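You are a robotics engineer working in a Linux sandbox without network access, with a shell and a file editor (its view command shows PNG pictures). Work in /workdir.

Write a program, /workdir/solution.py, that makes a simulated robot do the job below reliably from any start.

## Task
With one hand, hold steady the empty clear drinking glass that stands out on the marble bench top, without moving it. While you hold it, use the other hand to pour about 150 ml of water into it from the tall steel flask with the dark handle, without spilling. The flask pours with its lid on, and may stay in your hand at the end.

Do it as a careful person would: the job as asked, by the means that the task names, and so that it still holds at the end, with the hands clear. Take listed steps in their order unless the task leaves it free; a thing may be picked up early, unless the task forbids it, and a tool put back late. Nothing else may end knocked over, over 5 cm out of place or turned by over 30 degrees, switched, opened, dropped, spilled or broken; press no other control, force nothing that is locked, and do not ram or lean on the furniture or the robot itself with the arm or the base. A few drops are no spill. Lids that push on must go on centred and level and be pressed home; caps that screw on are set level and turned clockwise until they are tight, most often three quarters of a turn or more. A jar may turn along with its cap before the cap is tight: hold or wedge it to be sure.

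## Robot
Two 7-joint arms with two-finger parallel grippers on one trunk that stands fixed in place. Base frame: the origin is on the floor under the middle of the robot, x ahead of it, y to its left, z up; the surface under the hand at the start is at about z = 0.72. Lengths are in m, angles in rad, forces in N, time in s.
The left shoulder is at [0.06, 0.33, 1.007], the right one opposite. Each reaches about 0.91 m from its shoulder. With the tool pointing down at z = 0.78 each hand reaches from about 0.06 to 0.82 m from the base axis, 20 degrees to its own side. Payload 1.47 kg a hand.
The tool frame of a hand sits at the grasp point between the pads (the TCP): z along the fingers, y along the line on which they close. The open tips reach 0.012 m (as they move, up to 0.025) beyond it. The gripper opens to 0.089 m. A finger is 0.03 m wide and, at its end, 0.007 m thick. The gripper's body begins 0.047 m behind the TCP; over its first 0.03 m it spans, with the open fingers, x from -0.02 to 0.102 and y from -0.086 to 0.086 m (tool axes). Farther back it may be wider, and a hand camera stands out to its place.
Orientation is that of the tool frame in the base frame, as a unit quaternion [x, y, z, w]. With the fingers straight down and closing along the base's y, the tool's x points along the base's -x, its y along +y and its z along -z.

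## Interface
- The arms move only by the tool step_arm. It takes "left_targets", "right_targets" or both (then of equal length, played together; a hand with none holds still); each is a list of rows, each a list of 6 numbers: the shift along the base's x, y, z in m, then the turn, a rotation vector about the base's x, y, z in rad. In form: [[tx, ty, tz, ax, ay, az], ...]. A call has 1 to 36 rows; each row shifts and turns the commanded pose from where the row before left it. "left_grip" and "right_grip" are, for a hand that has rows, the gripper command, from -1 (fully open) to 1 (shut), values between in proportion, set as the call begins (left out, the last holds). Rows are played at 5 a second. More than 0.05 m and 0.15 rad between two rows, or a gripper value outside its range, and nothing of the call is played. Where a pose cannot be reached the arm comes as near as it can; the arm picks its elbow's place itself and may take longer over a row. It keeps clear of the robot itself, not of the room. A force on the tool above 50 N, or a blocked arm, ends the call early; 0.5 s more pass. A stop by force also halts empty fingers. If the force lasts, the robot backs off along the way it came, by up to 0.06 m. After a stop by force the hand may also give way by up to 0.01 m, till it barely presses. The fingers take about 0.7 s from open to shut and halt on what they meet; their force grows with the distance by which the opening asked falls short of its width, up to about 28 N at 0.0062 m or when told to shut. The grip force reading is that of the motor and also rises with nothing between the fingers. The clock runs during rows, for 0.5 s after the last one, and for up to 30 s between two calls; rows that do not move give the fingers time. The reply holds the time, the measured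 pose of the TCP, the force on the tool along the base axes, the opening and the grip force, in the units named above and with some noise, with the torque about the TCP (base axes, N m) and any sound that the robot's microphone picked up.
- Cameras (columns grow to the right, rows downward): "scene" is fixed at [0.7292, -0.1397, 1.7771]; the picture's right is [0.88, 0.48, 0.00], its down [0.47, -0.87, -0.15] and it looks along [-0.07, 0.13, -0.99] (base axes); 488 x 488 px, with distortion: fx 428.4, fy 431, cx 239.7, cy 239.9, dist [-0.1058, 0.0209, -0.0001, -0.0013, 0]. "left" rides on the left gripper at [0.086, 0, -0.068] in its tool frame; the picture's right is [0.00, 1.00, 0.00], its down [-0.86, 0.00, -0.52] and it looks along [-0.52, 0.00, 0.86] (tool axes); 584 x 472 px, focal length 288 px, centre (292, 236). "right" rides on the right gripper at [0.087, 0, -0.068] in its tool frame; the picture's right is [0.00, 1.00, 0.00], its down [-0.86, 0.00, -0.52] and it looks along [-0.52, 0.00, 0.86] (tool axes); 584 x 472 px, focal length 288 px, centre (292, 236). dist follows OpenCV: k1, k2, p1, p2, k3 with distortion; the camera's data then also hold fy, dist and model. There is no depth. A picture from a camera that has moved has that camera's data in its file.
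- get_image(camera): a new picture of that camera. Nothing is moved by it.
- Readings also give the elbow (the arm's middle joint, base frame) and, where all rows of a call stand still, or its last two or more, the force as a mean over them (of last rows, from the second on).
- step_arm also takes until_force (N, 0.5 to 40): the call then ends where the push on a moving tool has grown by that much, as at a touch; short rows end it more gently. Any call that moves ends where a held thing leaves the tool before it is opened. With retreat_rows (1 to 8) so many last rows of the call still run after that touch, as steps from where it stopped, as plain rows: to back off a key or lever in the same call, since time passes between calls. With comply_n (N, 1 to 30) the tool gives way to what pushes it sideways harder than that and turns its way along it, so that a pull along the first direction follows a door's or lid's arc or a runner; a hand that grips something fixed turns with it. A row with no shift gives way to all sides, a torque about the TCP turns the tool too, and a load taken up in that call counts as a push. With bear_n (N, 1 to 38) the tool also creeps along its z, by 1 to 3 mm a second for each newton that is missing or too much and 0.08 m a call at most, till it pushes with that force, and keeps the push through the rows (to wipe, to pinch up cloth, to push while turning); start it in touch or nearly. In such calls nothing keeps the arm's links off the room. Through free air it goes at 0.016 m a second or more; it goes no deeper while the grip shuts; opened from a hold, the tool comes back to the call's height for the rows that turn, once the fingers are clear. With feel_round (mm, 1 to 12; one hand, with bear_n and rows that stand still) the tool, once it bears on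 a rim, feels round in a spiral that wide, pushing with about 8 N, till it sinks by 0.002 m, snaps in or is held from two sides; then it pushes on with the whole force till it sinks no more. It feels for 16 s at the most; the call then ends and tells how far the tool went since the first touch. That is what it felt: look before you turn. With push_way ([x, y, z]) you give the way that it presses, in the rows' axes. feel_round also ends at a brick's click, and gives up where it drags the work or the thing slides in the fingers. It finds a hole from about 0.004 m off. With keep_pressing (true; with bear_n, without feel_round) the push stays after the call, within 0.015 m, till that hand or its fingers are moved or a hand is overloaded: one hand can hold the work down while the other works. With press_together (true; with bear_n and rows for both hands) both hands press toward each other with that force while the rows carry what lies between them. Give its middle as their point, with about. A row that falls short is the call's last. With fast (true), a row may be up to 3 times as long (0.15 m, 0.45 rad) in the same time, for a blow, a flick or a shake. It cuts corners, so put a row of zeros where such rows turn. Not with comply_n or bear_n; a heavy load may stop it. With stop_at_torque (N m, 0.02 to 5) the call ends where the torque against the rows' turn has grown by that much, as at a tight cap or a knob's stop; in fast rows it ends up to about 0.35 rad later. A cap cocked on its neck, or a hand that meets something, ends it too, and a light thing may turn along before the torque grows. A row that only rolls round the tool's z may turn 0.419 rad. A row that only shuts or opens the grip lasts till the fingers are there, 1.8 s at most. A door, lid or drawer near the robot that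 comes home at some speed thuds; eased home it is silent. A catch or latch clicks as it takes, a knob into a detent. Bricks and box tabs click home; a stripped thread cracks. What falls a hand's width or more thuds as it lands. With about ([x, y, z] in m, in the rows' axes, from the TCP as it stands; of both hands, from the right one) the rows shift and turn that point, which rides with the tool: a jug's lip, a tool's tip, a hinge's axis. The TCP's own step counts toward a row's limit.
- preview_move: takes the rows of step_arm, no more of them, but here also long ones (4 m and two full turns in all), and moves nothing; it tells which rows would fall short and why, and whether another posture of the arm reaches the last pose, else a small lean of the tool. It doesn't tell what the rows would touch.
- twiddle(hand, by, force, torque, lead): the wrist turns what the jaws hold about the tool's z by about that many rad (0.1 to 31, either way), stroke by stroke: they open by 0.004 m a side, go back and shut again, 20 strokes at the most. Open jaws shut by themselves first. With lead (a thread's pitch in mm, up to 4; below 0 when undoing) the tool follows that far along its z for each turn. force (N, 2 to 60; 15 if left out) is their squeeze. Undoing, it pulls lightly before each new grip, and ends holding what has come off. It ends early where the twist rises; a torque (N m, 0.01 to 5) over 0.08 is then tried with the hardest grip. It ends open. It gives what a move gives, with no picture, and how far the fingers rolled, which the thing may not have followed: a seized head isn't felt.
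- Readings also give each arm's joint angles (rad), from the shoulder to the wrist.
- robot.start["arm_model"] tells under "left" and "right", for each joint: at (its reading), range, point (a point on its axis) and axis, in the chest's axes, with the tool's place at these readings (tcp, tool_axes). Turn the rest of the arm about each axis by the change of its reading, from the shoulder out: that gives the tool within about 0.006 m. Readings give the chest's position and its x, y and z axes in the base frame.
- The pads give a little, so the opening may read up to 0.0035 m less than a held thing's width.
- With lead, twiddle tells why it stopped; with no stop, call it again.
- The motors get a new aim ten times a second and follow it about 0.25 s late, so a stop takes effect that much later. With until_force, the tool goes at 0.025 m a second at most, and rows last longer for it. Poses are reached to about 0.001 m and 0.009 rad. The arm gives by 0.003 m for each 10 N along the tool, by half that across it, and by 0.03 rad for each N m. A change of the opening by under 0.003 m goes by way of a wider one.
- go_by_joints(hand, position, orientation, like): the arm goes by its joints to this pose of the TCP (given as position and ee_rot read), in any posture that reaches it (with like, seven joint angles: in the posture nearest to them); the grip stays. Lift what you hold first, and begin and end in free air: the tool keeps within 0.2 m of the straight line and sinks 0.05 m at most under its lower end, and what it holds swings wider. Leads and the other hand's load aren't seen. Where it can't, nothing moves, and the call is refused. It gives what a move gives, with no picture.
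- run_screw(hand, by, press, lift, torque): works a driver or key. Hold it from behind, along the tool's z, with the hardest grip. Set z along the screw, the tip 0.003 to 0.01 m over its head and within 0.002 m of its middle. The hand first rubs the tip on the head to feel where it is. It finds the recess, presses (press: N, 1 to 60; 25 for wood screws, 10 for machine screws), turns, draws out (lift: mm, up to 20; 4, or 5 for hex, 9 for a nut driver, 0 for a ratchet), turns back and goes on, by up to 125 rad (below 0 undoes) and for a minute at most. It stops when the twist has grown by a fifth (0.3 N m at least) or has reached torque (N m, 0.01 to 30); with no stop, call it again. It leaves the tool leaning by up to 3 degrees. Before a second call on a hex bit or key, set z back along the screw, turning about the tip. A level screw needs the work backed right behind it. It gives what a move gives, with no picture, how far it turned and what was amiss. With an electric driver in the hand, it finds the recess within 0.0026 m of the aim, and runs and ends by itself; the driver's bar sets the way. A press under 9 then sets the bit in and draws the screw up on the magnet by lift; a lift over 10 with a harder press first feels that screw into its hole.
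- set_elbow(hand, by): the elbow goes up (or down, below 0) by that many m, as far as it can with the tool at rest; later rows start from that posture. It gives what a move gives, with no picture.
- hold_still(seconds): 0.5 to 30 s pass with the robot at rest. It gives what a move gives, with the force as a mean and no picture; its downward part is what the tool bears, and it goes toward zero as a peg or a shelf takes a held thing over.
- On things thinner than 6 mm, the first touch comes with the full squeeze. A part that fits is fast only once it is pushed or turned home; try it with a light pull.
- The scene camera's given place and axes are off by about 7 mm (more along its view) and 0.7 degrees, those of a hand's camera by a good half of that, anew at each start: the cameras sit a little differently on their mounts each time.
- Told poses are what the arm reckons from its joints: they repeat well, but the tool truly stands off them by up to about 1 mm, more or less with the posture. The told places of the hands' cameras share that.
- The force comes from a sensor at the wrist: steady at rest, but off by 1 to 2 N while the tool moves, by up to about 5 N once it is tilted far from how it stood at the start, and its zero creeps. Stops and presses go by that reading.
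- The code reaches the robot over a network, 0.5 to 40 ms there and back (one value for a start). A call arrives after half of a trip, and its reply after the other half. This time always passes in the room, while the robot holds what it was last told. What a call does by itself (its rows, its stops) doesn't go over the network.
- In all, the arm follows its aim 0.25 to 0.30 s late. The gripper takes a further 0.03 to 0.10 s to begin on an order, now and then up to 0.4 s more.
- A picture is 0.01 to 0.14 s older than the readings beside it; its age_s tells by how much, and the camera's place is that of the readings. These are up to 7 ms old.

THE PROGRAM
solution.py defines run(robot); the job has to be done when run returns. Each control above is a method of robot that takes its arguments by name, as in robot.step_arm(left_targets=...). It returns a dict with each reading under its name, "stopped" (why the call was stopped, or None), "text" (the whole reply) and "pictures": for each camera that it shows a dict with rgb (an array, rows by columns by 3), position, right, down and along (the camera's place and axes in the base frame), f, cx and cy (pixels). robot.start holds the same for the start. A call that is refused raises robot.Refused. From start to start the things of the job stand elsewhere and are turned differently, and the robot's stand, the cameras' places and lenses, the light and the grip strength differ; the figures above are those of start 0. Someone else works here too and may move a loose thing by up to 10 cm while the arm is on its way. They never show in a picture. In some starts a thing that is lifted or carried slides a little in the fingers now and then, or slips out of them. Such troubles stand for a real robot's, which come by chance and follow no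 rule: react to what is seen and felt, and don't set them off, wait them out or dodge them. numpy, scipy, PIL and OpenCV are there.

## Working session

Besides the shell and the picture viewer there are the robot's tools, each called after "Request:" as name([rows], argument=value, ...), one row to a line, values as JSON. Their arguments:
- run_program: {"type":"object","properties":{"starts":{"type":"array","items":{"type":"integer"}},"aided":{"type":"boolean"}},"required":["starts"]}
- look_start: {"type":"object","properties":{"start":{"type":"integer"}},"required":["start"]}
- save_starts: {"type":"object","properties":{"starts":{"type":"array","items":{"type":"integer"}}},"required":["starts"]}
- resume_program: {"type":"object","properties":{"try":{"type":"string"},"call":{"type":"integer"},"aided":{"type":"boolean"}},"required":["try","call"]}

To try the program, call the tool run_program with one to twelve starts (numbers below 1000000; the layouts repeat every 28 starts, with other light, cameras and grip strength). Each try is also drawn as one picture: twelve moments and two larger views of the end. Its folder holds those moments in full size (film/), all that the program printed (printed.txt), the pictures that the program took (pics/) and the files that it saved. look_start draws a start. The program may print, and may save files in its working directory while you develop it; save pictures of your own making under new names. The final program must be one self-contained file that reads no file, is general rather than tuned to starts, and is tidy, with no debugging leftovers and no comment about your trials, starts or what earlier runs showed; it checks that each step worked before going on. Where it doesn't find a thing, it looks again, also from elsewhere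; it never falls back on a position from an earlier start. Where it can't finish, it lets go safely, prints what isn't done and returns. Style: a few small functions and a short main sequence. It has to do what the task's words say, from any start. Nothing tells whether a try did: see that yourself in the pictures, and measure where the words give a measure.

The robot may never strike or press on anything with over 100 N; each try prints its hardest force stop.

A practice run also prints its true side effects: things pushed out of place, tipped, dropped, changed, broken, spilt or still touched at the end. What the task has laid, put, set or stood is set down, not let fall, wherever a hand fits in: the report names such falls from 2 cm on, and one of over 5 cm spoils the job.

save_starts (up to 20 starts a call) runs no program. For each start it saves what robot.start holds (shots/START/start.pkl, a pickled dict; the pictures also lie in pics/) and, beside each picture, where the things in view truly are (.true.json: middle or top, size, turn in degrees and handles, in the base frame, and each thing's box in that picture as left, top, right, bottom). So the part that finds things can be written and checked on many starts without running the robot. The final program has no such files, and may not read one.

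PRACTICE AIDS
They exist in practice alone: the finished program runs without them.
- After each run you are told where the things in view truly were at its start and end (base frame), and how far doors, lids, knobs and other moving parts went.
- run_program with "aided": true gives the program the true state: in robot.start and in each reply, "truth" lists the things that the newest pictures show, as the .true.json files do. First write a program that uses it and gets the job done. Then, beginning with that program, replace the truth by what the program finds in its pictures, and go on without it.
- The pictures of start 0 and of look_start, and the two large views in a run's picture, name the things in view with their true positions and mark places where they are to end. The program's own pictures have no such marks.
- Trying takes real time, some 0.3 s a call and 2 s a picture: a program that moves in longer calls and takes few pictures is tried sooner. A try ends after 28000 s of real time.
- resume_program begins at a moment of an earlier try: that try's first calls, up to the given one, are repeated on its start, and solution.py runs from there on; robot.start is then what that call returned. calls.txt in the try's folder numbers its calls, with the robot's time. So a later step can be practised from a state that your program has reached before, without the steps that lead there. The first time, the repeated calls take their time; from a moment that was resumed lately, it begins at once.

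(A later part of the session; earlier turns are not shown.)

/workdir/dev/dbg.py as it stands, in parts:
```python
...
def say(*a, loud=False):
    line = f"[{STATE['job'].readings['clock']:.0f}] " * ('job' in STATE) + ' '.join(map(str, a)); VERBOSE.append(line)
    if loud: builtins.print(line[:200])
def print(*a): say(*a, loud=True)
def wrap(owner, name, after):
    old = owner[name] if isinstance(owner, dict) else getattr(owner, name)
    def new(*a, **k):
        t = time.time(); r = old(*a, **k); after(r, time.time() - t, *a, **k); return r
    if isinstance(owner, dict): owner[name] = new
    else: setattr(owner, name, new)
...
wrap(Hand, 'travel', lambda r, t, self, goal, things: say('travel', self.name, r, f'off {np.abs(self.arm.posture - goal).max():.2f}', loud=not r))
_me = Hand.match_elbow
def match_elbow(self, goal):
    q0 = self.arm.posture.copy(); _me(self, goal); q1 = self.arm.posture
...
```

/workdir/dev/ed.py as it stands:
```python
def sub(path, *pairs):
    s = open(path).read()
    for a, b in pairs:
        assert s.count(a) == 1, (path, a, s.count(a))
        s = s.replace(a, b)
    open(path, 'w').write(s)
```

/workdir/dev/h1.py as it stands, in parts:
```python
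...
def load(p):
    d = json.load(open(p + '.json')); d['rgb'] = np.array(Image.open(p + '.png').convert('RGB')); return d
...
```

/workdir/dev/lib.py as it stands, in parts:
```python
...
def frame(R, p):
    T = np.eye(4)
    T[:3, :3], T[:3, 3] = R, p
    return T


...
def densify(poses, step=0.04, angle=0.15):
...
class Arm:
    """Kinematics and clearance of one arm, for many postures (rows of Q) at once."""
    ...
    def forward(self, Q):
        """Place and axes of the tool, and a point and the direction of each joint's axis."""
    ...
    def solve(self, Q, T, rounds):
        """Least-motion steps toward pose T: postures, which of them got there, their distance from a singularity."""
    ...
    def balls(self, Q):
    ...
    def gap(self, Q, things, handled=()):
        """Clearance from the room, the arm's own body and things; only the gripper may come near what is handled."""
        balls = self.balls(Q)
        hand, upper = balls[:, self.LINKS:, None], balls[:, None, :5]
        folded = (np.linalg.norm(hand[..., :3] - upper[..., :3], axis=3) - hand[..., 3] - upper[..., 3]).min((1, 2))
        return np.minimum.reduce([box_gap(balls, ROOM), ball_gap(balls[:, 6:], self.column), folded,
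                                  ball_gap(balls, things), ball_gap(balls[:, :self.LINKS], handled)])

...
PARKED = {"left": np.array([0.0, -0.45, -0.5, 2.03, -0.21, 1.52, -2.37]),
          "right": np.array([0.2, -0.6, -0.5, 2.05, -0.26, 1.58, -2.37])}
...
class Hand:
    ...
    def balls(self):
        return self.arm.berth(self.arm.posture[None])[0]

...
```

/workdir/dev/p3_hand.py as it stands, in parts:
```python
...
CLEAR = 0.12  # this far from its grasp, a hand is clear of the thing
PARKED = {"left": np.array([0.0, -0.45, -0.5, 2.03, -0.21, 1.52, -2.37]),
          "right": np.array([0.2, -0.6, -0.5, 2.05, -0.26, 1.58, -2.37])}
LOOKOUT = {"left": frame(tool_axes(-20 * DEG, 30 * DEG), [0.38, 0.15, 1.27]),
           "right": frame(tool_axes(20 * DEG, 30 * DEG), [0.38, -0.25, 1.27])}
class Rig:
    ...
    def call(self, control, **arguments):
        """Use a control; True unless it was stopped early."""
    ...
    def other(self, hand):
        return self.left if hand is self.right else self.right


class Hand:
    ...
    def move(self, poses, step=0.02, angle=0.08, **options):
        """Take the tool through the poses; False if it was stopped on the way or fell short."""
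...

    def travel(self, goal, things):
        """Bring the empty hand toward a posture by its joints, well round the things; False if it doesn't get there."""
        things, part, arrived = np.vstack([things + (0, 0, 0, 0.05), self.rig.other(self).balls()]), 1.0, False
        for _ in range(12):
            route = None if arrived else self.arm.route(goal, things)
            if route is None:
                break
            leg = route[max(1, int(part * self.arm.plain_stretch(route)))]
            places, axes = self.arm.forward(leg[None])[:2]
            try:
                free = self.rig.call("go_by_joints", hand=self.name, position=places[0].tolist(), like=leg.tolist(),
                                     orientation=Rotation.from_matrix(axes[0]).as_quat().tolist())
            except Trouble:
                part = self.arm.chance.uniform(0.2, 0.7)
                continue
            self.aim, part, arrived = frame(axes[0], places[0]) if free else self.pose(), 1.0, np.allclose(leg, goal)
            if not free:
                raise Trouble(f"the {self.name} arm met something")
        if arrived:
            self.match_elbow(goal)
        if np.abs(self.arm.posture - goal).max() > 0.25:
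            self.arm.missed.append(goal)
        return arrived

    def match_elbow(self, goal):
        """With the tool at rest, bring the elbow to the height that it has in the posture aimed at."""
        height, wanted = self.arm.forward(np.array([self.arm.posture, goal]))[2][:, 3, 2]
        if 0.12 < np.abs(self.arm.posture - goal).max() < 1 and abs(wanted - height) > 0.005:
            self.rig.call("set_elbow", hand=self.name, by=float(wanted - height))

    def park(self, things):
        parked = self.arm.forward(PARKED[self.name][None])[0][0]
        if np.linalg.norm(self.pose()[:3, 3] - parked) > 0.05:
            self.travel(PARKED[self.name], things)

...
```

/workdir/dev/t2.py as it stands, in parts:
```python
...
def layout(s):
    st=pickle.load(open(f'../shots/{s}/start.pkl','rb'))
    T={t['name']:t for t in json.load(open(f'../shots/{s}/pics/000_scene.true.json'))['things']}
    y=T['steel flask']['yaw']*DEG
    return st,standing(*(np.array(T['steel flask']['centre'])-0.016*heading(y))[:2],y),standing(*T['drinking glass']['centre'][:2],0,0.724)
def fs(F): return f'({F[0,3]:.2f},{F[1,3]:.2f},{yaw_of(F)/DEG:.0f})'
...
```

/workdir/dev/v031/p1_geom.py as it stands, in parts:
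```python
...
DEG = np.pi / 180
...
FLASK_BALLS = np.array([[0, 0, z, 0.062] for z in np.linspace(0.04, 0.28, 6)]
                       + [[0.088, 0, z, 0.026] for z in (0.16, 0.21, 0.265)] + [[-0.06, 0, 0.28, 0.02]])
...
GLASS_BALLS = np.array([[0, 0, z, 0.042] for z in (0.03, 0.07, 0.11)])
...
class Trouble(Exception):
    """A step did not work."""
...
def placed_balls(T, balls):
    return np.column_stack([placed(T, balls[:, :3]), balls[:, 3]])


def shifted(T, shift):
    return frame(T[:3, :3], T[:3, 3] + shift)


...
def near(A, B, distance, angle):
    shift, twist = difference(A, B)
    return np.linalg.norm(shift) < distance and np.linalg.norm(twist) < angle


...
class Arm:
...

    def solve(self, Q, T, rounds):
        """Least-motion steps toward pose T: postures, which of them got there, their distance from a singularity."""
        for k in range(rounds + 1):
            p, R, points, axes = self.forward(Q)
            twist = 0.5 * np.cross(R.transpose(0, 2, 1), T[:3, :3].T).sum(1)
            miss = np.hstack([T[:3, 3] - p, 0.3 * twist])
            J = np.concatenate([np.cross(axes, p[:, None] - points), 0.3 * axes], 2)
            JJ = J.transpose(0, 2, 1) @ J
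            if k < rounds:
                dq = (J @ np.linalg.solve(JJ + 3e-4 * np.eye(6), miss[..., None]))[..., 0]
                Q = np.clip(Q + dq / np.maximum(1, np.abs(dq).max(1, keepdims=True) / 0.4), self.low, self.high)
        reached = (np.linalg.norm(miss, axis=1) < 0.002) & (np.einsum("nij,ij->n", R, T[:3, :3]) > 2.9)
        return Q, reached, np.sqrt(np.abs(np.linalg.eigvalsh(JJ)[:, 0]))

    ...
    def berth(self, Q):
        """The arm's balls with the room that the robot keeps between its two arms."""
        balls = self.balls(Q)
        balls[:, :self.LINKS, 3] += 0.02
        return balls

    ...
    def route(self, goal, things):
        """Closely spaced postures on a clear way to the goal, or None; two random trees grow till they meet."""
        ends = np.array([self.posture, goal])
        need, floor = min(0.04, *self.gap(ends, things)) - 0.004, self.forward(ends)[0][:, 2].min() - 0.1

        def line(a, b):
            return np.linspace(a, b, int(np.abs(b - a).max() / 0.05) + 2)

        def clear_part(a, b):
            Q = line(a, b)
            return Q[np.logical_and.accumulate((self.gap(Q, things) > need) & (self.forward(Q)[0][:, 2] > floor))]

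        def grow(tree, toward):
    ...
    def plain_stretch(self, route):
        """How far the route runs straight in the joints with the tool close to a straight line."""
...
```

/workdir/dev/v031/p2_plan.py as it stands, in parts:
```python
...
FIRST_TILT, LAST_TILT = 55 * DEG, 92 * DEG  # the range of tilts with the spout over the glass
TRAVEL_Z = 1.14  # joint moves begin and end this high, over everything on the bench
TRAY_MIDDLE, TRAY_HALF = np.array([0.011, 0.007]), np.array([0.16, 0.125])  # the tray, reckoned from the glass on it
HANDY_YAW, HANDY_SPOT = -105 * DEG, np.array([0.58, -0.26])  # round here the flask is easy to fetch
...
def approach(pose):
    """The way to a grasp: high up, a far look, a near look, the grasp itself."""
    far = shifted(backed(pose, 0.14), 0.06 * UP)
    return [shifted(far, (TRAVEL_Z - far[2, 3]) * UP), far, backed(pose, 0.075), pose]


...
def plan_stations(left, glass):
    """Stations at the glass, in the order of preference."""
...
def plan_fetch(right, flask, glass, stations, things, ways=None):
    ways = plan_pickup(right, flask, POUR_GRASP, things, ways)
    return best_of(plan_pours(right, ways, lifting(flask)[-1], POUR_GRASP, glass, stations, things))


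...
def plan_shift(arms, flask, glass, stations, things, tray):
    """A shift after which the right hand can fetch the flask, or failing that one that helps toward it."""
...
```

```bash
cd /workdir/dev; cat t4.py; cat fake.py | head -60; ls
```

```text
from t2 import *
def trial(st,F,G,tray,name):
    arms={h:Arm(st,h) for h in('left','right')}
    gb=placed_balls(G,GLASS_BALLS)
    pb={h:arms[h].berth(PARKED[h][None])[0] for h in arms}
    things={'left':np.vstack([gb,pb['right']]),'right':np.vstack([gb,pb['left']])}
    for h in arms: arms[h].posture=PARKED[h]
    t=time.time(); S=plan_stations(arms['left'],G)
    print(name,fs(F),G[:2,3],end=' ')
    def rt(h,b,th):
        t0=time.time(); r=arms[h].route(b,th+(0,0,0,0.05))
        if r is None: return 'NOROUTE'
        n=0;L=len(r);z=arms[h].forward(r)[0][:,2].min()
        while len(r)>1: r=r[arms[h].plain_stretch(r):]; n+=1
        return f'{L}/{n}/z{z:.2f}'
    for k in range(3):
        fb=placed_balls(F,FLASK_BALLS)
        f=plan_fetch(arms['right'],F,G,S,things['right'])
        print('fetch',f and f'{f.ease:.2f} {f.station.way/DEG:.0f}',end=' ')
        p=None if f and f.ease>=0.3 else plan_shift(arms,F,G,S,things,tray)
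        if p and (not f or p.ease>f.ease+0.1):
            print(f'| turn {p.ease:.2f} {p.hand} {p.sweep/DEG:.0f} {fs(p.target)}',rt(p.hand,p.posture,np.vstack([gb,fb])),end=' '); F=p.target
        elif f: print(rt('right',f.posture,np.vstack([gb,fb])),rt('left',f.station.posture,gb),end=' '); break
        else: print('FAIL',end=' '); break
    print(f'{time.time()-t:.1f}s',flush=True)
if __name__=='__main__':
  for s in range(int(sys.argv[1]),28,2):
    st,F,G=layout(s); trial(st,F,G,G[:2,3]+(0.011,0.007),s)

# ---- fakes
import os
_chance = np.random.default_rng(int.from_bytes(os.urandom(4), 'little'))
def _off(): return _chance.uniform(0.05, 0.1) * heading(_chance.uniform(0, 6.28))
_survey = Job.survey
def survey(self, thing, camera="scene", within=np.inf):
    if camera == 'scene' and STATE.get('blind ' + thing.name):
        say('FAKE blind scene', thing.name, loud=True); return False
    r = _survey(self, thing, camera, within)
    say('survey', camera, thing.name, r, fs(thing.pose), loud=camera != 'scene')
    if thing is self.flask and r and 'f' not in STATE:
        STATE['f'] = _off(); thing.pose = shifted(thing.pose, STATE['f']); STATE['blind flask'] = True; say('FAKE flask', STATE['f'], loud=True)
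    if thing is self.glass and within < 1 and 'g' not in STATE:
        STATE['g'] = _off(); thing.pose = shifted(thing.pose, STATE['g']); STATE['blind glass'] = _chance.random() < 0.5; say('FAKE glass', STATE['g'], loud=True)
    return r
Job.survey = survey
_check = Hold.check
def check(self):
    if STATE['job'].poured > 50 and 'p' not in STATE:
        STATE['p'] = 1; STATE['blind glass'] = False; raise Trouble(f"FAKE slip at {STATE['job'].poured:.0f}")
    _check(self)
Hold.check = check
a1.py
b0.py
base.py
bot0.py
c1.py
cam.py
data.py
dbg.py
dump.py
e1.py
e2.py
e3.py
e4.py
e5.py
e6.py
e7.py
ed.py
f1.py
f10.py
f11.py
f12.py
f13.py
f2.py
f3.py
f4.py
f5.py
f6.py
f7.py
f8.py
f9.py
fake.py
g1.py
h1.py
h2.py
h3.py
k1.py
kin.py
last_dev_solution.py
legs.py
lib.py
list.py
looks.py
m.png
mk.sh
mont.py
o0.txt
o1.txt
old
p1_geom.py
p2_plan.py
p3_hand.py
p4_see.py
p5_job.py
prep.py
r1.py
r2.py
r3.py
s1.py
s2.py
s3.py
s4.py
s5.py
sheet0.png
sheet1.png
t1.py
t10.py
t11.py
t12.py
t13.py
t14.py
t15.py
t16.py
t17.py
t18.py
t2.py
t3.py
t4.py
t5.py
t6.py
t7.py
t8.py
t9.py
u1.py
u2.py
v018
v027
v031
y1.py
y2.py
y3.py
y4.py
y5.py
y6.py
y7.py
y8.py
y9.py
yaw.pkl
yaw2.pkl
yaw3.pkl
```

```bash
cd /workdir/dev; export OMP_NUM_THREADS=1 OPENBLAS_NUM_THREADS=1; cat t2.py | head -30; cat > w1.py <<'EOF'
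from t2 import *
import pickle
st,F,G=layout(24)
legs=pickle.load(open('/workdir/runs/035_start1032/legs.pkl','rb'))
arm=Arm(st,'right')
h,q0,like,q1,th=legs[-1]
Q=np.linspace(q0,q1,15); p,R,pts,_=arm.forward(Q)
b=arm.balls(Q)
for k in range(15):
    d=np.linalg.norm(b[k][:,None,:3]-th[:,:3],axis=2)-b[k][:,None,3]-th[:,3]
    print(p[k].round(3),'z-axis',R[k][:,2].round(2),'gap',d.min().round(3),np.unravel_index(d.argmin(),d.shape), 'self', arm.gap(Q[k:k+1],()).round(3))
print(arm.gap(like[None],()))
EOF
python3 w1.py
```

```text
from lib import *
import pickle,json,time,sys
np.set_printoptions(precision=2,suppress=True,linewidth=220)
def layout(s):
    st=pickle.load(open(f'../shots/{s}/start.pkl','rb'))
    T={t['name']:t for t in json.load(open(f'../shots/{s}/pics/000_scene.true.json'))['things']}
    y=T['steel flask']['yaw']*DEG
    return st,standing(*(np.array(T['steel flask']['centre'])-0.016*heading(y))[:2],y),standing(*T['drinking glass']['centre'][:2],0,0.724)
def fs(F): return f'({F[0,3]:.2f},{F[1,3]:.2f},{yaw_of(F)/DEG:.0f})'
if __name__=='__main__':
  for s in range(28):
    st,F,G=layout(s); arms={h:Arm(st,h) for h in('left','right')}
    gb=placed_balls(G,GLASS_BALLS)
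    t=time.time(); S=plan_stations(arms,G); t1=time.time()
    f=best_of(plan_fetches(arms['right'],S,F,G,gb)); t2=time.time()
    print(s,fs(F),G[:2,3], 'fetch',f and f'{f.ease:.2f} {f.station.way/DEG:.0f}',f'{t2-t1:.1f}s',end=' ')
    if not f or f.ease<0.4:
        P=list(plan_pickups(arms,F,{'left':gb,'right':gb}))
        print('pick',[(h[0],int(np.sign(g[1,2])),int(g[2,2]<-0.1),round(float(e[0]),1)) for h,g,Q,e in P],end=' ')
        t=time.time(); best=None;n=0
        for target in free_places(F,G[:2,3]+(0.011,0.007)):
            n+=1
            l=[(e,h,sw) for h,g,Q,ee in P for e,q,sw in plan_landings(arms[h],Q,ee,lifting(F)[-1],g,target,gb)]
            if not l: continue
            f=best_of(plan_fetches(arms['right'],S[:4],target,G,gb))
            if not f: continue
            e=min(max(l)[0],f.ease)
            if best is None or e>best[0]: best=(e,max(l),fs(target))
            if e>0.6: break
        print(n,best and f'{best[0]:.2f} {best[1][1]} {best[1][2]/DEG:.0f} {best[2]}',f'{time.time()-t:.1f}s',end='')
[ 0.57 -0.54  1.06] z-axis [ 0.91  0.13 -0.38] gap 0.111 (np.int64(20), np.int64(8)) self [0.09]
[ 0.57 -0.52  0.97] z-axis [ 0.81  0.18 -0.56] gap 0.093 (np.int64(20), np.int64(8)) self [0.02]
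[ 0.56 -0.5   0.9 ] z-axis [ 0.69  0.22 -0.69] gap 0.095 (np.int64(16), np.int64(8)) self [0.04]
[ 0.53 -0.49  0.84] z-axis [ 0.57  0.24 -0.79] gap 0.093 (np.int64(16), np.int64(8)) self [0.06]
[ 0.51 -0.49  0.81] z-axis [ 0.47  0.24 -0.85] gap 0.1 (np.int64(16), np.int64(7)) self [0.07]
[ 0.48 -0.49  0.79] z-axis [ 0.41  0.24 -0.88] gap 0.114 (np.int64(16), np.int64(7)) self [0.05]
[ 0.47 -0.49  0.79] z-axis [ 0.38  0.23 -0.9 ] gap 0.126 (np.int64(16), np.int64(6)) self [0.05]
[ 0.46 -0.5   0.8 ] z-axis [ 0.39  0.22 -0.89] gap 0.134 (np.int64(16), np.int64(7)) self [0.06]
[ 0.46 -0.5   0.82] z-axis [ 0.44  0.21 -0.87] gap 0.138 (np.int64(16), np.int64(7)) self [0.08]
[ 0.47 -0.5   0.85] z-axis [ 0.53  0.21 -0.82] gap 0.139 (np.int64(16), np.int64(8)) self [0.1]
[ 0.49 -0.49  0.9 ] z-axis [ 0.64  0.22 -0.74] gap 0.132 (np.int64(20), np.int64(3)) self [0.1]
[ 0.5  -0.48  0.95] z-axis [ 0.75  0.23 -0.62] gap 0.114 (np.int64(20), np.int64(4)) self [0.09]
[ 0.52 -0.47  1.01] z-axis [ 0.86  0.25 -0.45] gap 0.096 (np.int64(20), np.int64(5)) self [0.1]
[ 0.52 -0.46  1.07] z-axis [ 0.93  0.27 -0.24] gap 0.099 (np.int64(20), np.int64(5)) self [0.1]
[ 0.52 -0.45  1.14] z-axis [ 0.96  0.27 -0.  ] gap 0.135 (np.int64(20), np.int64(5)) self [0.11]
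[0.13]
```

```bash
cd /workdir/dev; export OMP_NUM_THREADS=1 OPENBLAS_NUM_THREADS=1; mkdir -p v034; cp p?_*.py lib.py v034/; cat > w2.py <<'EOF'
from t2 import *
st,F,G=layout(0)
for h in ('left','right'):
    arm=Arm(st,h); print(h,arm.points[0])
    p,R,_,_=arm.forward(PARKED[h][None]); print(p,R[0])
    for z in (1.26,):
        T=frame(R[0],[p[0,0],p[0,1],z]); Q=PARKED[h][None]
        for P in densify([frame(R[0],p[0]),T]): Q,ok,ag=arm.solve(Q,P,5)
        print(Q,ok,ag,arm.gap(Q,()), arm.forward(Q)[2][0,3])
    # start posture raised
    Q=arm.posture[None]; p,R,_,_=arm.forward(Q)
    for P in densify([frame(R[0],p[0]),frame(R[0],[p[0,0],p[0,1],1.25])]): Q,ok,ag=arm.solve(Q,P,5)
    print(arm.posture,Q,ok,ag)
EOF
python3 w2.py
```

```text
left [0.06 0.33 1.01]
[[0.35 0.55 1.1 ]] [[-0.35 -0.94 -0.01]
 [-0.94  0.35 -0.  ]
 [ 0.    0.   -1.  ]]
[[ 0.03 -0.21 -0.54  1.35 -0.12  1.98 -2.47]] [ True] [0.08] [0.12] [0.04 0.36 1.3 ]
[ 1.23 -0.45 -0.5   2.03 -0.21  1.52 -2.37] [[ 1.26 -0.24 -0.53  1.41 -0.13  1.94 -2.45]] [ True] [0.09]
right [ 0.06 -0.33  1.01]
[[ 0.35 -0.5   1.13]] [[-0.53  0.85  0.05]
 [ 0.85  0.53  0.  ]
 [-0.03  0.05 -1.  ]]
[[ 0.25 -0.39 -0.52  1.49 -0.18  1.94 -2.44]] [ True] [0.1] [0.22] [ 0.   -0.37  1.3 ]
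[ 1.46 -0.61 -0.81  2.02 -0.43  1.57 -2.4 ] [[ 1.57 -0.35 -0.88  1.38 -0.29  1.97 -2.54]] [ True] [0.07]
```

```bash
cd /workdir/dev; export OMP_NUM_THREADS=1 OPENBLAS_NUM_THREADS=1; python3 - <<'EOF'
from ed import sub
sub('p2_plan.py',
 ("TRAVEL_Z = 1.14  # joint moves begin and end this high, over everything on the bench\n",
  "HOVER_Z = 1.14  # the way to a grasp begins this high, over everything on the bench\n"),
 ("(TRAVEL_Z - far[2, 3])", "(HOVER_Z - far[2, 3])"))
sub('p1_geom.py',
 ("self.forward(ends)[0][:, 2].min() - 0.1\n", "self.forward(ends)[0][:, 2].min() - 0.04\n"),
 ('''    def solve(self, Q, T, rounds):''',
  '''    def pose_in(self, posture):
        places, axes = self.forward(posture[None])[:2]
        return frame(axes[0], places[0])

    def solve(self, Q, T, rounds):'''))
sub('p3_hand.py',
 ('''PARKED = {"left": np.array([0.0, -0.45, -0.5, 2.03, -0.21, 1.52, -2.37]),
          "right": np.array([0.2, -0.6, -0.5, 2.05, -0.26, 1.58, -2.37])}
''', '''TRAVEL_Z = 1.25  # joint moves stay this high, for they may sag and swing wide
PARKED = {"left": np.array([0.03, -0.21, -0.54, 1.35, -0.12, 1.98, -2.47]),
          "right": np.array([0.25, -0.39, -0.52, 1.49, -0.18, 1.94, -2.44])}
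'''),
 ('''    def travel(self, goal, things):
        """Bring the empty hand toward a posture by its joints, well round the things; False if it doesn't get there."""
        things, part, arrived = np.vstack([things + (0, 0, 0, 0.05), self.rig.other(self).balls()]), 1.0, False
        for _ in range(12):
            route = None if arrived else self.arm.route(goal, things)
            if route is None:
                break
            leg = route[max(1, int(part * self.arm.plain_stretch(route)))]
            places, axes = self.arm.forward(leg[None])[:2]
            try:
                free = self.rig.call("go_by_joints", hand=self.name, position=places[0].tolist(), like=leg.tolist(),
                                     orientation=Rotation.from_matrix(axes[0]).as_quat().tolist())
            except Trouble:
                part = self.arm.chance.uniform(0.2, 0.7)
                continue
            self.aim, part, arrived = frame(axes[0], places[0]) if free else self.pose(), 1.0, np.allclose(leg, goal)
            if not free:
                raise Trouble(f"the {self.name} arm met something")
        if arrived:
            self.match_elbow(goal)
''', '''    def aloft(self, pose):
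        """The pose raised to the height of joint moves, toward a point high ahead of the shoulder."""
        toward = self.arm.points[0] + (0.45, 0, 0.7) - pose[:3, 3]
        return shifted(pose, max(0, TRAVEL_Z - pose[2, 3]) / toward[2] * toward)

    def glide(self, pose):
        return near(self.aim, pose, 0.01, 0.05) or self.move([pose], step=0.03)

    def swing(self, goal, things):
        """Go by the joints, well round the things, to the tool's pose in the goal posture; True once there."""
        things, part = np.vstack([things + (0, 0, 0, 0.05), self.rig.other(self).balls()]), 1.0
        for _ in range(15):
            route = self.arm.route(goal, things)
            if route is None:
                break
            leg = route[max(1, int(part * self.arm.plain_stretch(route)))]
            pose = self.arm.pose_in(leg)
            try:
                free = self.rig.call("go_by_joints", hand=self.name, position=pose[:3, 3].tolist(), like=leg.tolist(),
                                     orientation=Rotation.from_matrix(pose[:3, :3]).as_quat().tolist())
            except Trouble:
                part = self.arm.chance.uniform(0.2, 0.7)
                continue
            self.aim, part = pose if free else self.pose(), 1.0
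            if not free:
                raise Trouble(f"the {self.name} arm met something")
            if np.allclose(leg, goal):
                return True
        return False

    def travel(self, goal, things):
        """Bring the empty hand up, across and down, toward a posture; False if the tool doesn't get there."""
        pose = self.arm.pose_in(goal)
        above = self.arm.solve(goal[None], self.aloft(pose), 10)[0][0]
        self.glide(self.aloft(self.aim))
        arrived = self.swing(above, things) and self.glide(pose)
        if arrived:
            self.match_elbow(goal)
'''),
 ('''        parked = self.arm.forward(PARKED[self.name][None])[0][0]
        if np.linalg.norm(self.pose()[:3, 3] - parked) > 0.05:
''', '''        if not near(self.pose(), self.arm.pose_in(PARKED[self.name]), 0.05, np.inf):
'''))
EOF
sh mk.sh
cat > w4.py <<'EOF'
from t2 import *
import types
def trial(st,F,G,tray,name):
    arms={h:Arm(st,h) for h in('left','right')}
    gb=placed_balls(G,GLASS_BALLS)
    pb={h:arms[h].berth(PARKED[h][None])[0] for h in arms}
    things={'left':np.vstack([gb,pb['right']]),'right':np.vstack([gb,pb['left']])}
    for h in arms: arms[h].posture=PARKED[h]
    t=time.time(); S=plan_stations(arms['left'],G)
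    print(name,fs(F),G[:2,3],end=' ')
    def rt(h,b,th):
        arm=arms[h]; T=Hand.aloft(types.SimpleNamespace(arm=arm),arm.pose_in(b))
        Q,ok,ag=arm.solve(b[None],T,10)
        ease=min(np.minimum(Q-arm.low,arm.high-Q).min()/0.4, ag[0]/0.06, arm.gap(Q,())[0]/0.03)
        t0=time.time(); r=arm.route(Q[0],th+(0,0,0,0.05))
        if r is None: return f'NOROUTE({ok[0]},{ease:.2f})'
        n=0;L=len(r);z=arm.forward(r)[0][:,2].min()
        while len(r)>1: r=r[arm.plain_stretch(r):]; n+=1
        return f'[{"" if ok[0] else "UNREACHED "}e{ease:.2f} d{np.abs(Q[0]-b).max():.2f} {L}/{n}/z{z:.2f} {time.time()-t0:.1f}s]'
    for k in range(3):
        fb=placed_balls(F,FLASK_BALLS)
        f=plan_fetch(arms['right'],F,G,S,things['right'])
        print('fetch',f and f'{f.ease:.2f} {f.station.way/DEG:.0f}',end=' ')
        p=None if f and f.ease>=0.3 else plan_shift(arms,F,G,S,things,tray)
        if p and (not f or p.ease>f.ease+0.1):
            print(f'| turn {p.ease:.2f} {p.hand} {p.sweep/DEG:.0f} {fs(p.target)}',rt(p.hand,p.posture,np.vstack([gb,fb])),end=' '); F=p.target
        elif f: print(rt('right',f.posture,np.vstack([gb,fb])),rt('left',f.station.posture,gb),end=' '); break
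        else: print('FAIL',end=' '); break
    print(f'{time.time()-t:.1f}s',flush=True)
if __name__=='__main__':
  for s in range(int(sys.argv[1]),28,2):
    st,F,G=layout(s); trial(st,F,G,G[:2,3]+(0.011,0.007),s)
EOF
python3 w4.py 0 > o0.txt & python3 w4.py 1 > o1.txt; wait; sort -n o0.txt o1.txt
```

```text
0 (0.75,-0.15,-107) [0.85 0.08] fetch 0.73 90 [e1.36 d0.48 63/2/z1.25 0.0s] [e0.82 d0.25 69/3/z1.25 0.2s] 0.6s
1 (0.62,-0.19,31) [0.74 0.04] fetch None | turn 0.74 left -46 (0.50,-0.20,-15) [e1.34 d0.54 30/1/z1.25 0.0s] fetch 0.80 120 [e1.85 d0.17 25/1/z1.25 0.0s] [e1.31 d0.62 34/2/z1.25 0.0s] 2.0s
2 (0.77,-0.17,-148) [0.79 0.13] fetch 0.70 105 [e1.37 d0.15 75/3/z1.21 0.1s] [e1.07 d0.76 36/2/z1.25 0.0s] 0.6s
3 (0.68,-0.25,-64) [0.69 0.01] fetch 0.80 105 [e1.88 d0.28 62/3/z1.23 0.2s] [e1.80 d0.39 62/4/z1.22 0.2s] 0.9s
4 (0.68,-0.29,-177) [0.51 0.08] fetch 0.14 90 | turn 0.74 right -3 (0.66,-0.36,-180) [e1.01 d0.16 80/2/z1.21 0.1s] fetch 0.70 90 [e1.47 d0.23 85/1/z1.24 0.0s] [e1.86 d0.30 47/1/z1.23 0.0s] 2.0s
5 (0.55,-0.13,-6) [0.55 0.08] fetch 0.18 120 | turn 0.69 right -9 (0.58,-0.12,-15) [e1.29 d0.17 34/1/z1.25 0.0s] fetch 0.69 120 [e1.74 d0.17 30/1/z1.25 0.0s] [e2.04 d0.28 46/1/z1.23 0.0s] 2.1s
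6 (0.63,-0.18,114) [0.64 0.08] fetch None | turn 0.64 right 51 (0.50,-0.28,165) [e1.39 d0.45 62/2/z1.25 0.0s] fetch 0.64 75 [e0.93 d0.24 80/2/z1.22 0.0s] [e1.91 d0.39 29/2/z1.25 0.0s] 3.7s
7 (0.67,-0.23,-72) [0.74 0.07] fetch 0.90 120 [e1.51 d0.36 65/3/z1.21 0.2s] [e1.29 d0.62 35/2/z1.25 0.0s] 0.7s
8 (0.68,-0.31,128) [ 0.74 -0.07] fetch None | turn 0.68 right 37 (0.58,-0.36,165) [e1.98 d0.34 28/1/z1.25 0.0s] fetch 0.68 75 [e0.87 d0.25 81/1/z1.23 0.0s] [e1.08 d0.25 64/3/z1.25 0.0s] 2.6s
9 (0.78,-0.27,55) [0.61 0.03] fetch None | turn 0.68 right -70 (0.42,-0.36,-15) [e1.19 d0.26 81/2/z1.21 0.1s] fetch 0.68 105 [e1.74 d0.15 25/1/z1.25 0.0s] [e1.42 d0.32 67/3/z1.21 0.2s] 4.6s
10 (0.56,-0.33,44) [0.54 0.08] fetch None | turn 0.68 left -59 (0.42,-0.36,-15) [e0.97 d0.52 58/2/z1.21 0.0s] fetch 0.68 120 [e1.73 d0.15 60/3/z1.21 0.1s] [e2.03 d0.29 46/1/z1.23 0.0s] 3.7s
11 (0.62,-0.16,156) [0.72 0.08] fetch None | turn 0.56 right 9 (0.58,-0.36,165) [e1.93 d0.27 27/2/z1.23 0.0s] fetch 0.67 105 [e0.89 d0.16 75/2/z1.21 0.0s] [e1.35 d0.58 35/2/z1.25 0.0s] 4.4s
12 (0.82,-0.17,55) [0.72 0.08] fetch None | turn 0.45 left -70 (0.42,-0.36,-15) [e0.73 d0.32 39/2/z1.25 0.0s] fetch 0.68 120 [e1.74 d0.15 67/4/z1.21 0.2s] [e1.35 d0.58 35/2/z1.25 0.0s] 14.0s
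13 (0.62,-0.27,-133) [ 0.74 -0.04] fetch 0.82 90 [UNREACHED e0.00 d0.46 73/2/z1.25 0.0s] [e0.96 d0.97 38/2/z1.25 0.0s] 0.4s
14 (0.61,-0.24,55) [0.61 0.03] fetch None | turn 0.69 left -70 (0.50,-0.20,-15) [e0.72 d0.30 70/3/z1.23 0.0s] fetch 0.75 105 [e1.84 d0.16 26/1/z1.25 0.0s] [e2.20 d0.34 34/2/z1.25 0.0s] 2.3s
15 (0.60,-0.15,-53) [0.78 0.08] fetch 0.80 105 [e1.63 d0.27 65/3/z1.21 0.3s] [e1.05 d0.32 70/3/z1.25 0.1s] 0.8s
16 (0.69,-0.24,41) [0.69 0.04] fetch None | turn 0.81 left -56 (0.50,-0.20,-15) [e0.46 d0.66 39/2/z1.25 0.0s] fetch 0.90 120 [e1.85 d0.17 25/1/z1.25 0.0s] [e1.50 d0.54 33/2/z1.25 0.0s] 3.1s
17 (0.72,-0.22,-71) [0.8  0.08] fetch 0.68 105 [e1.29 d0.43 69/2/z1.25 0.0s] [e1.03 d0.88 36/2/z1.25 0.0s] 0.7s
18 (0.62,-0.29,-176) [0.57 0.08] fetch 0.71 90 [e1.59 d0.23 86/2/z1.23 0.0s] [e2.00 d0.31 32/2/z1.24 0.0s] 0.4s
19 (0.61,-0.25,-87) [0.77 0.03] fetch 0.19 90 | turn 0.58 right -3 (0.66,-0.36,-90) [e1.57 d0.38 67/2/z1.24 0.0s] fetch 0.68 90 [e1.14 d0.49 69/3/z1.21 0.2s] [e0.81 d0.44 60/4/z1.25 0.1s] 3.1s
20 (0.82,-0.13,116) [0.62 0.13] fetch None | turn 0.75 right 49 (0.58,-0.36,165) [e1.11 d0.57 56/3/z1.21 0.0s] fetch 0.75 90 [e0.86 d0.24 80/2/z1.23 0.0s] [e2.26 d0.26 38/2/z1.24 0.0s] 3.4s
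21 (0.66,-0.33,-74) [ 0.74 -0.12] fetch 0.45 75 [e1.24 d0.42 71/2/z1.25 0.0s] [e1.04 d0.79 107/3/z1.21 0.2s] 1.0s
22 (0.67,-0.29,154) [0.69 0.06] fetch None | turn 0.68 right 11 (0.58,-0.36,165) [e1.43 d0.27 28/2/z1.22 0.0s] fetch 0.64 90 [e0.89 d0.16 75/2/z1.21 0.1s] [e1.79 d0.30 60/3/z1.21 0.0s] 2.5s
23 (0.76,-0.13,171) [0.6  0.08] fetch None | turn 0.72 right 9 (0.50,-0.20,-180) [e1.84 d0.22 37/2/z1.22 0.0s] fetch 0.72 75 [e1.30 d0.21 83/2/z1.21 0.1s] [e2.30 d0.26 86/1/z1.25 0.0s] 3.7s
24 (0.64,-0.32,-74) [0.67 0.03] fetch 0.75 120 [e1.46 d0.33 44/1/z1.24 0.0s] [e1.85 d0.28 62/3/z1.21 0.2s] 0.7s
25 (0.64,-0.21,137) [0.69 0.06] fetch None | turn 0.62 right 28 (0.58,-0.36,165) [e1.96 d0.29 29/1/z1.25 0.0s] fetch 0.58 75 [e0.87 d0.21 80/2/z1.21 0.0s] [e1.83 d0.40 33/2/z1.25 0.0s] 4.0s
26 (0.64,-0.26,-64) [0.78 0.08] fetch 0.81 105 [e1.70 d0.28 69/5/z1.22 0.2s] [e1.05 d0.32 70/3/z1.25 0.1s] 0.8s
27 (0.73,-0.24,114) [0.78 0.03] fetch None | turn 0.78 right 51 (0.58,-0.36,165) [e1.03 d0.57 40/1/z1.25 0.0s] fetch 0.78 75 [e0.87 d0.22 79/2/z1.21 0.0s] [e0.82 d0.43 60/4/z1.25 0.1s] 2.5s
```

```bash
cd /workdir/dev; export OMP_NUM_THREADS=1 OPENBLAS_NUM_THREADS=1; python3 - <<'EOF'
from ed import sub
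sub('p3_hand.py',
 ("        above = self.arm.solve(goal[None], self.aloft(pose), 10)[0][0]\n",
  "        above = self.arm.solve(goal[None], self.aloft(pose), 10)[0][0].clip(self.arm.low + 0.15, self.arm.high - 0.15)\n"))
sub('dbg.py',
 ("_me = Hand.match_elbow\n", '''wrap(Hand, 'swing', lambda r, t, self, goal, things: say('swing', self.name, r, f'off {np.abs(self.arm.posture - goal).max():.2f}', np.round(goal, 2), loud=not r))
wrap(Hand, 'glide', lambda r, t, self, pose: r or say('glide fell short', self.name, loud=True))
wrap(Rig, 'call', lambda r, t, self, control, **k: control == 'go_by_joints' and say('  leg', k['hand'], f"off {np.abs(self.arms[k['hand']].posture - k['like']).max():.2f}", np.round(k['like'], 2), np.round(k['position'], 2)))
_me = Hand.match_elbow
'''))
EOF
sh mk.sh dev; awk 'length>125' lib.py
```

```text
(no output)
```

Request:
run_program(starts=[1032,2028,2029,2037,2018,2033,2035,2025,2026,2020,2022,2032])

```text
start 1032: the program ran to its end; ended at 185 s after 127 calls; force stops 0; side effects: none; picture: runs/036_start1032/film.png
truly, at the start (base frame, m): drinking glass middle [0.67, 0.031, 0.79], turned -90.0 degrees; steel flask middle [0.644, -0.332, 0.866], turned -74.0 degrees; flask lid middle [0.64, -0.317, 1.012], turned -74.0 degrees
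truly, at the end (base frame, m): drinking glass middle [0.67, 0.031, 0.79], turned -90.0 degrees; steel flask middle [0.645, -0.327, 0.866], turned -75.0 degrees; flask lid middle [0.641, -0.312, 1.012], turned -75.0 degrees; white tray middle [0.681, 0.038, 0.729], turned -90.0 degrees
[185] Poured about 139 ml.
worst miss 3; plans: Fetchr0.83

start 2028: the program ran to its end; ended at 258 s after 150 calls; force stops 0; side effects: none; picture: runs/036_start2028/film.png
truly, at the start (base frame, m): drinking glass middle [0.719, 0.081, 0.79], turned -90.0 degrees; steel flask middle [0.833, -0.154, 0.866], turned 55.0 degrees
truly, at the end (base frame, m): drinking glass middle [0.719, 0.081, 0.79], turned -90.0 degrees; steel flask middle [0.436, -0.365, 0.866], turned -32.0 degrees; flask lid middle [0.423, -0.357, 1.012], turned -32.0 degrees; white tray middle [0.73, 0.088, 0.729], turned -90.0 degrees
[49] !! step_arm stopped in row 23 (left hand): the arm was blocked; the commanded pose is now the measured []
[65] slide 20.1 m1.37 w 0.01
[258] Poured about 149 ml.
worst miss 7; plans: Shiftl0.08 Fetchr0.82

start 2029: the program ran to its end; ended at 179 s after 124 calls; force stops 0; side effects: none; picture: runs/036_start2029/film.png
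truly, at the start (base frame, m): drinking glass middle [0.736, -0.04, 0.79], turned -90.0 degrees; steel flask middle [0.606, -0.279, 0.866], turned -133.0 degrees; flask lid middle [0.617, -0.267, 1.012], turned -133.0 degrees
truly, at the end (base frame, m): drinking glass middle [0.735, -0.04, 0.79], turned -90.0 degrees; steel flask middle [0.616, -0.276, 0.866], turned -135.0 degrees; flask lid middle [0.627, -0.265, 1.012], turned -135.0 degrees; white tray middle [0.747, -0.033, 0.729], turned -90.0 degrees
[179] Poured about 155 ml.
worst miss 3; plans: Fetchr0.79

start 2037: the program ran to its end; ended at 234 s after 139 calls; force stops 0; side effects: none; picture: runs/036_start2037/film.png
truly, at the start (base frame, m): drinking glass middle [0.736, -0.117, 0.79], turned -90.0 degrees; steel flask middle [0.66, -0.349, 0.866], turned -74.0 degrees; flask lid middle [0.656, -0.334, 1.012], turned -74.0 degrees; right dressing table drawer middle [0.682, 0.74, 0.946], slid to 0.0 (shut 0.0, open 0.28)
truly, at the end (base frame, m): drinking glass middle [0.736, -0.117, 0.79], turned -90.0 degrees; steel flask middle [0.662, -0.343, 0.866], turned -74.0 degrees; flask lid middle [0.658, -0.328, 1.012], turned -74.0 degrees; white tray middle [0.747, -0.11, 0.729], turned -90.0 degrees
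truly, parts that move: right dressing table drawer slides from 0 (shut) to 280 (open) mm: 0 at the start, 0 to 0 on the way, 0 at the end
[234] Poured about 155 ml.
worst miss 3; plans: Fetchr0.52 Fetchr0.39 Fetchr0.39 Fetchr0.39 Fetchr0.39

start 2018: the program ran to its end; ended at 192 s after 116 calls; force stops 0; side effects: none; picture: runs/036_start2018/film.png
truly, at the start (base frame, m): drinking glass middle [0.786, 0.131, 0.79], turned -90.0 degrees; steel flask middle [0.758, -0.174, 0.866], turned -148.0 degrees; right dressing table drawer middle [0.632, 0.84, 0.946], slid to 0.0 (shut 0.0, open 0.28); flask lid middle [0.771, -0.166, 1.012], turned -148.0 degrees
truly, at the end (base frame, m): drinking glass middle [0.786, 0.131, 0.79], turned -90.0 degrees; steel flask middle [0.729, -0.45, 0.866], turned -151.0 degrees; flask lid middle [0.742, -0.443, 1.012], turned -151.0 degrees; white tray middle [0.797, 0.138, 0.729], turned -90.0 degrees
truly, parts that move: right dressing table drawer slides from 0 (shut) to 280 (open) mm: 0 at the start, 0 to 0 on the way, 0 at the end
[60] spot glass False (0.788,0.130,0.724,y-0,t0.0)
[180] slide 19.5 m1.10 w 0.01
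[192] Poured about 142 ml.
worst miss 3; plans: Fetchr0.70

start 2033: the program ran to its end; ended at 177 s after 114 calls; force stops 0; side effects: none; picture: runs/036_start2033/film.png
truly, at the start (base frame, m): drinking glass middle [0.8, 0.081, 0.79], turned -90.0 degrees; steel flask middle [0.729, -0.239, 0.866], turned -71.0 degrees; flask lid middle [0.724, -0.224, 1.012], turned -71.0 degrees
truly, at the end (base frame, m): drinking glass middle [0.8, 0.083, 0.79], turned -89.0 degrees; steel flask middle [0.728, -0.23, 0.866], turned -73.0 degrees; flask lid middle [0.724, -0.216, 1.012], turned -73.0 degrees; white tray middle [0.811, 0.088, 0.729], turned -90.0 degrees
[177] Poured about 141 ml.
worst miss 4; plans: Fetchr0.73

start 2035: the program ran to its end; ended at 253 s after 147 calls; force stops 0; side effects: none; picture: runs/036_start2035/film.png
truly, at the start (base frame, m): drinking glass middle [0.773, 0.031, 0.79], turned -90.0 degrees; steel flask middle [0.611, -0.27, 0.866], turned -87.0 degrees; flask lid middle [0.61, -0.254, 1.012], turned -87.0 degrees
truly, at the end (base frame, m): drinking glass middle [0.774, 0.031, 0.79], turned -90.0 degrees; steel flask middle [0.585, -0.292, 0.866], turned -76.0 degrees; flask lid middle [0.581, -0.277, 1.012], turned -76.0 degrees; white tray middle [0.784, 0.038, 0.729], turned -90.0 degrees
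[253] Poured about 139 ml.
worst miss 4; plans: Shiftr0.56 Fetchr0.48 Fetchr0.61

start 2025: the program ran to its end; ended at 260 s after 151 calls; force stops 0; side effects: none; picture: runs/036_start2025/film.png
truly, at the start (base frame, m): drinking glass middle [0.608, 0.031, 0.79], turned -90.0 degrees; steel flask middle [0.785, -0.258, 0.866], turned 55.0 degrees; flask lid middle [0.776, -0.271, 1.012], turned 55.0 degrees
truly, at the end (base frame, m): drinking glass middle [0.608, 0.03, 0.79], turned -90.0 degrees; steel flask middle [0.427, -0.361, 0.866], turned -16.0 degrees; flask lid middle [0.412, -0.357, 1.012], turned -16.0 degrees; white tray middle [0.619, 0.038, 0.729], turned -90.0 degrees
[260] Poured about 160 ml.
worst miss 4; plans: Shiftr0.68 Fetchr0.62 Fetchr0.59

start 2026: the program ran to its end; ended at 245 s after 150 calls; force stops 0; side effects: none; picture: runs/036_start2026/film.png
truly, at the start (base frame, m): drinking glass middle [0.536, 0.081, 0.79], turned -90.0 degrees; steel flask middle [0.567, -0.316, 0.866], turned 44.0 degrees; flask lid middle [0.556, -0.327, 1.012], turned 44.0 degrees
truly, at the end (base frame, m): drinking glass middle [0.536, 0.081, 0.79], turned -90.0 degrees; steel flask middle [0.433, -0.353, 0.866], turned -18.0 degrees; flask lid middle [0.419, -0.348, 1.012], turned -18.0 degrees; white tray middle [0.547, 0.088, 0.729], turned -90.0 degrees
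[119] slide 19.4 m1.05 w 0.01
[245] Poured about 149 ml.
worst miss 4; plans: Shiftl0.64 Fetchr0.65

start 2020: the program ran to its end; ended at 240 s after 138 calls; force stops 0; side effects: none; picture: runs/036_start2020/film.png
truly, at the start (base frame, m): drinking glass middle [0.511, 0.081, 0.79], turned -90.0 degrees; steel flask middle [0.663, -0.286, 0.866], turned -177.0 degrees; flask lid middle [0.679, -0.285, 1.012], turned -177.0 degrees
truly, at the end (base frame, m): drinking glass middle [0.511, 0.08, 0.79], turned -90.0 degrees; steel flask middle [0.65, -0.369, 0.866], turned 176.0 degrees; flask lid middle [0.665, -0.37, 1.012], turned 176.0 degrees; white tray middle [0.522, 0.088, 0.729], turned -90.0 degrees
[240] Poured about 141 ml.
worst miss 3; plans: Shiftr0.70 Fetchr0.68

start 2022: the program ran to its end; ended at 249 s after 155 calls; force stops 0; side effects: none; picture: runs/036_start2022/film.png
truly, at the start (base frame, m): drinking glass middle [0.643, 0.081, 0.79], turned -90.0 degrees; steel flask middle [0.628, -0.168, 0.866], turned 114.0 degrees; flask lid middle [0.634, -0.182, 1.012], turned 114.0 degrees
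truly, at the end (base frame, m): drinking glass middle [0.643, 0.081, 0.79], turned -90.0 degrees; steel flask middle [0.403, -0.441, 0.866], turned 164.0 degrees; flask lid middle [0.418, -0.445, 1.012], turned 164.0 degrees; white tray middle [0.654, 0.088, 0.729], turned -90.0 degrees
[249] Poured about 155 ml.
worst miss 3; plans: Shiftr0.68 Fetchr0.56

start 2032: the program ran to its end; ended at 247 s after 143 calls; force stops 0; side effects: none; picture: runs/036_start2032/film.png
truly, at the start (base frame, m): drinking glass middle [0.686, 0.041, 0.79], turned -90.0 degrees; steel flask middle [0.7, -0.232, 0.866], turned 41.0 degrees; flask lid middle [0.688, -0.242, 1.012], turned 41.0 degrees
truly, at the end (base frame, m): drinking glass middle [0.686, 0.041, 0.79], turned -90.0 degrees; steel flask middle [0.511, -0.197, 0.866], turned -16.0 degrees; flask lid middle [0.496, -0.192, 1.012], turned -16.0 degrees; white tray middle [0.697, 0.048, 0.729], turned -90.0 degrees
[247] Poured about 142 ml.
worst miss 4; plans: Shiftl0.78 Fetchr0.87
```

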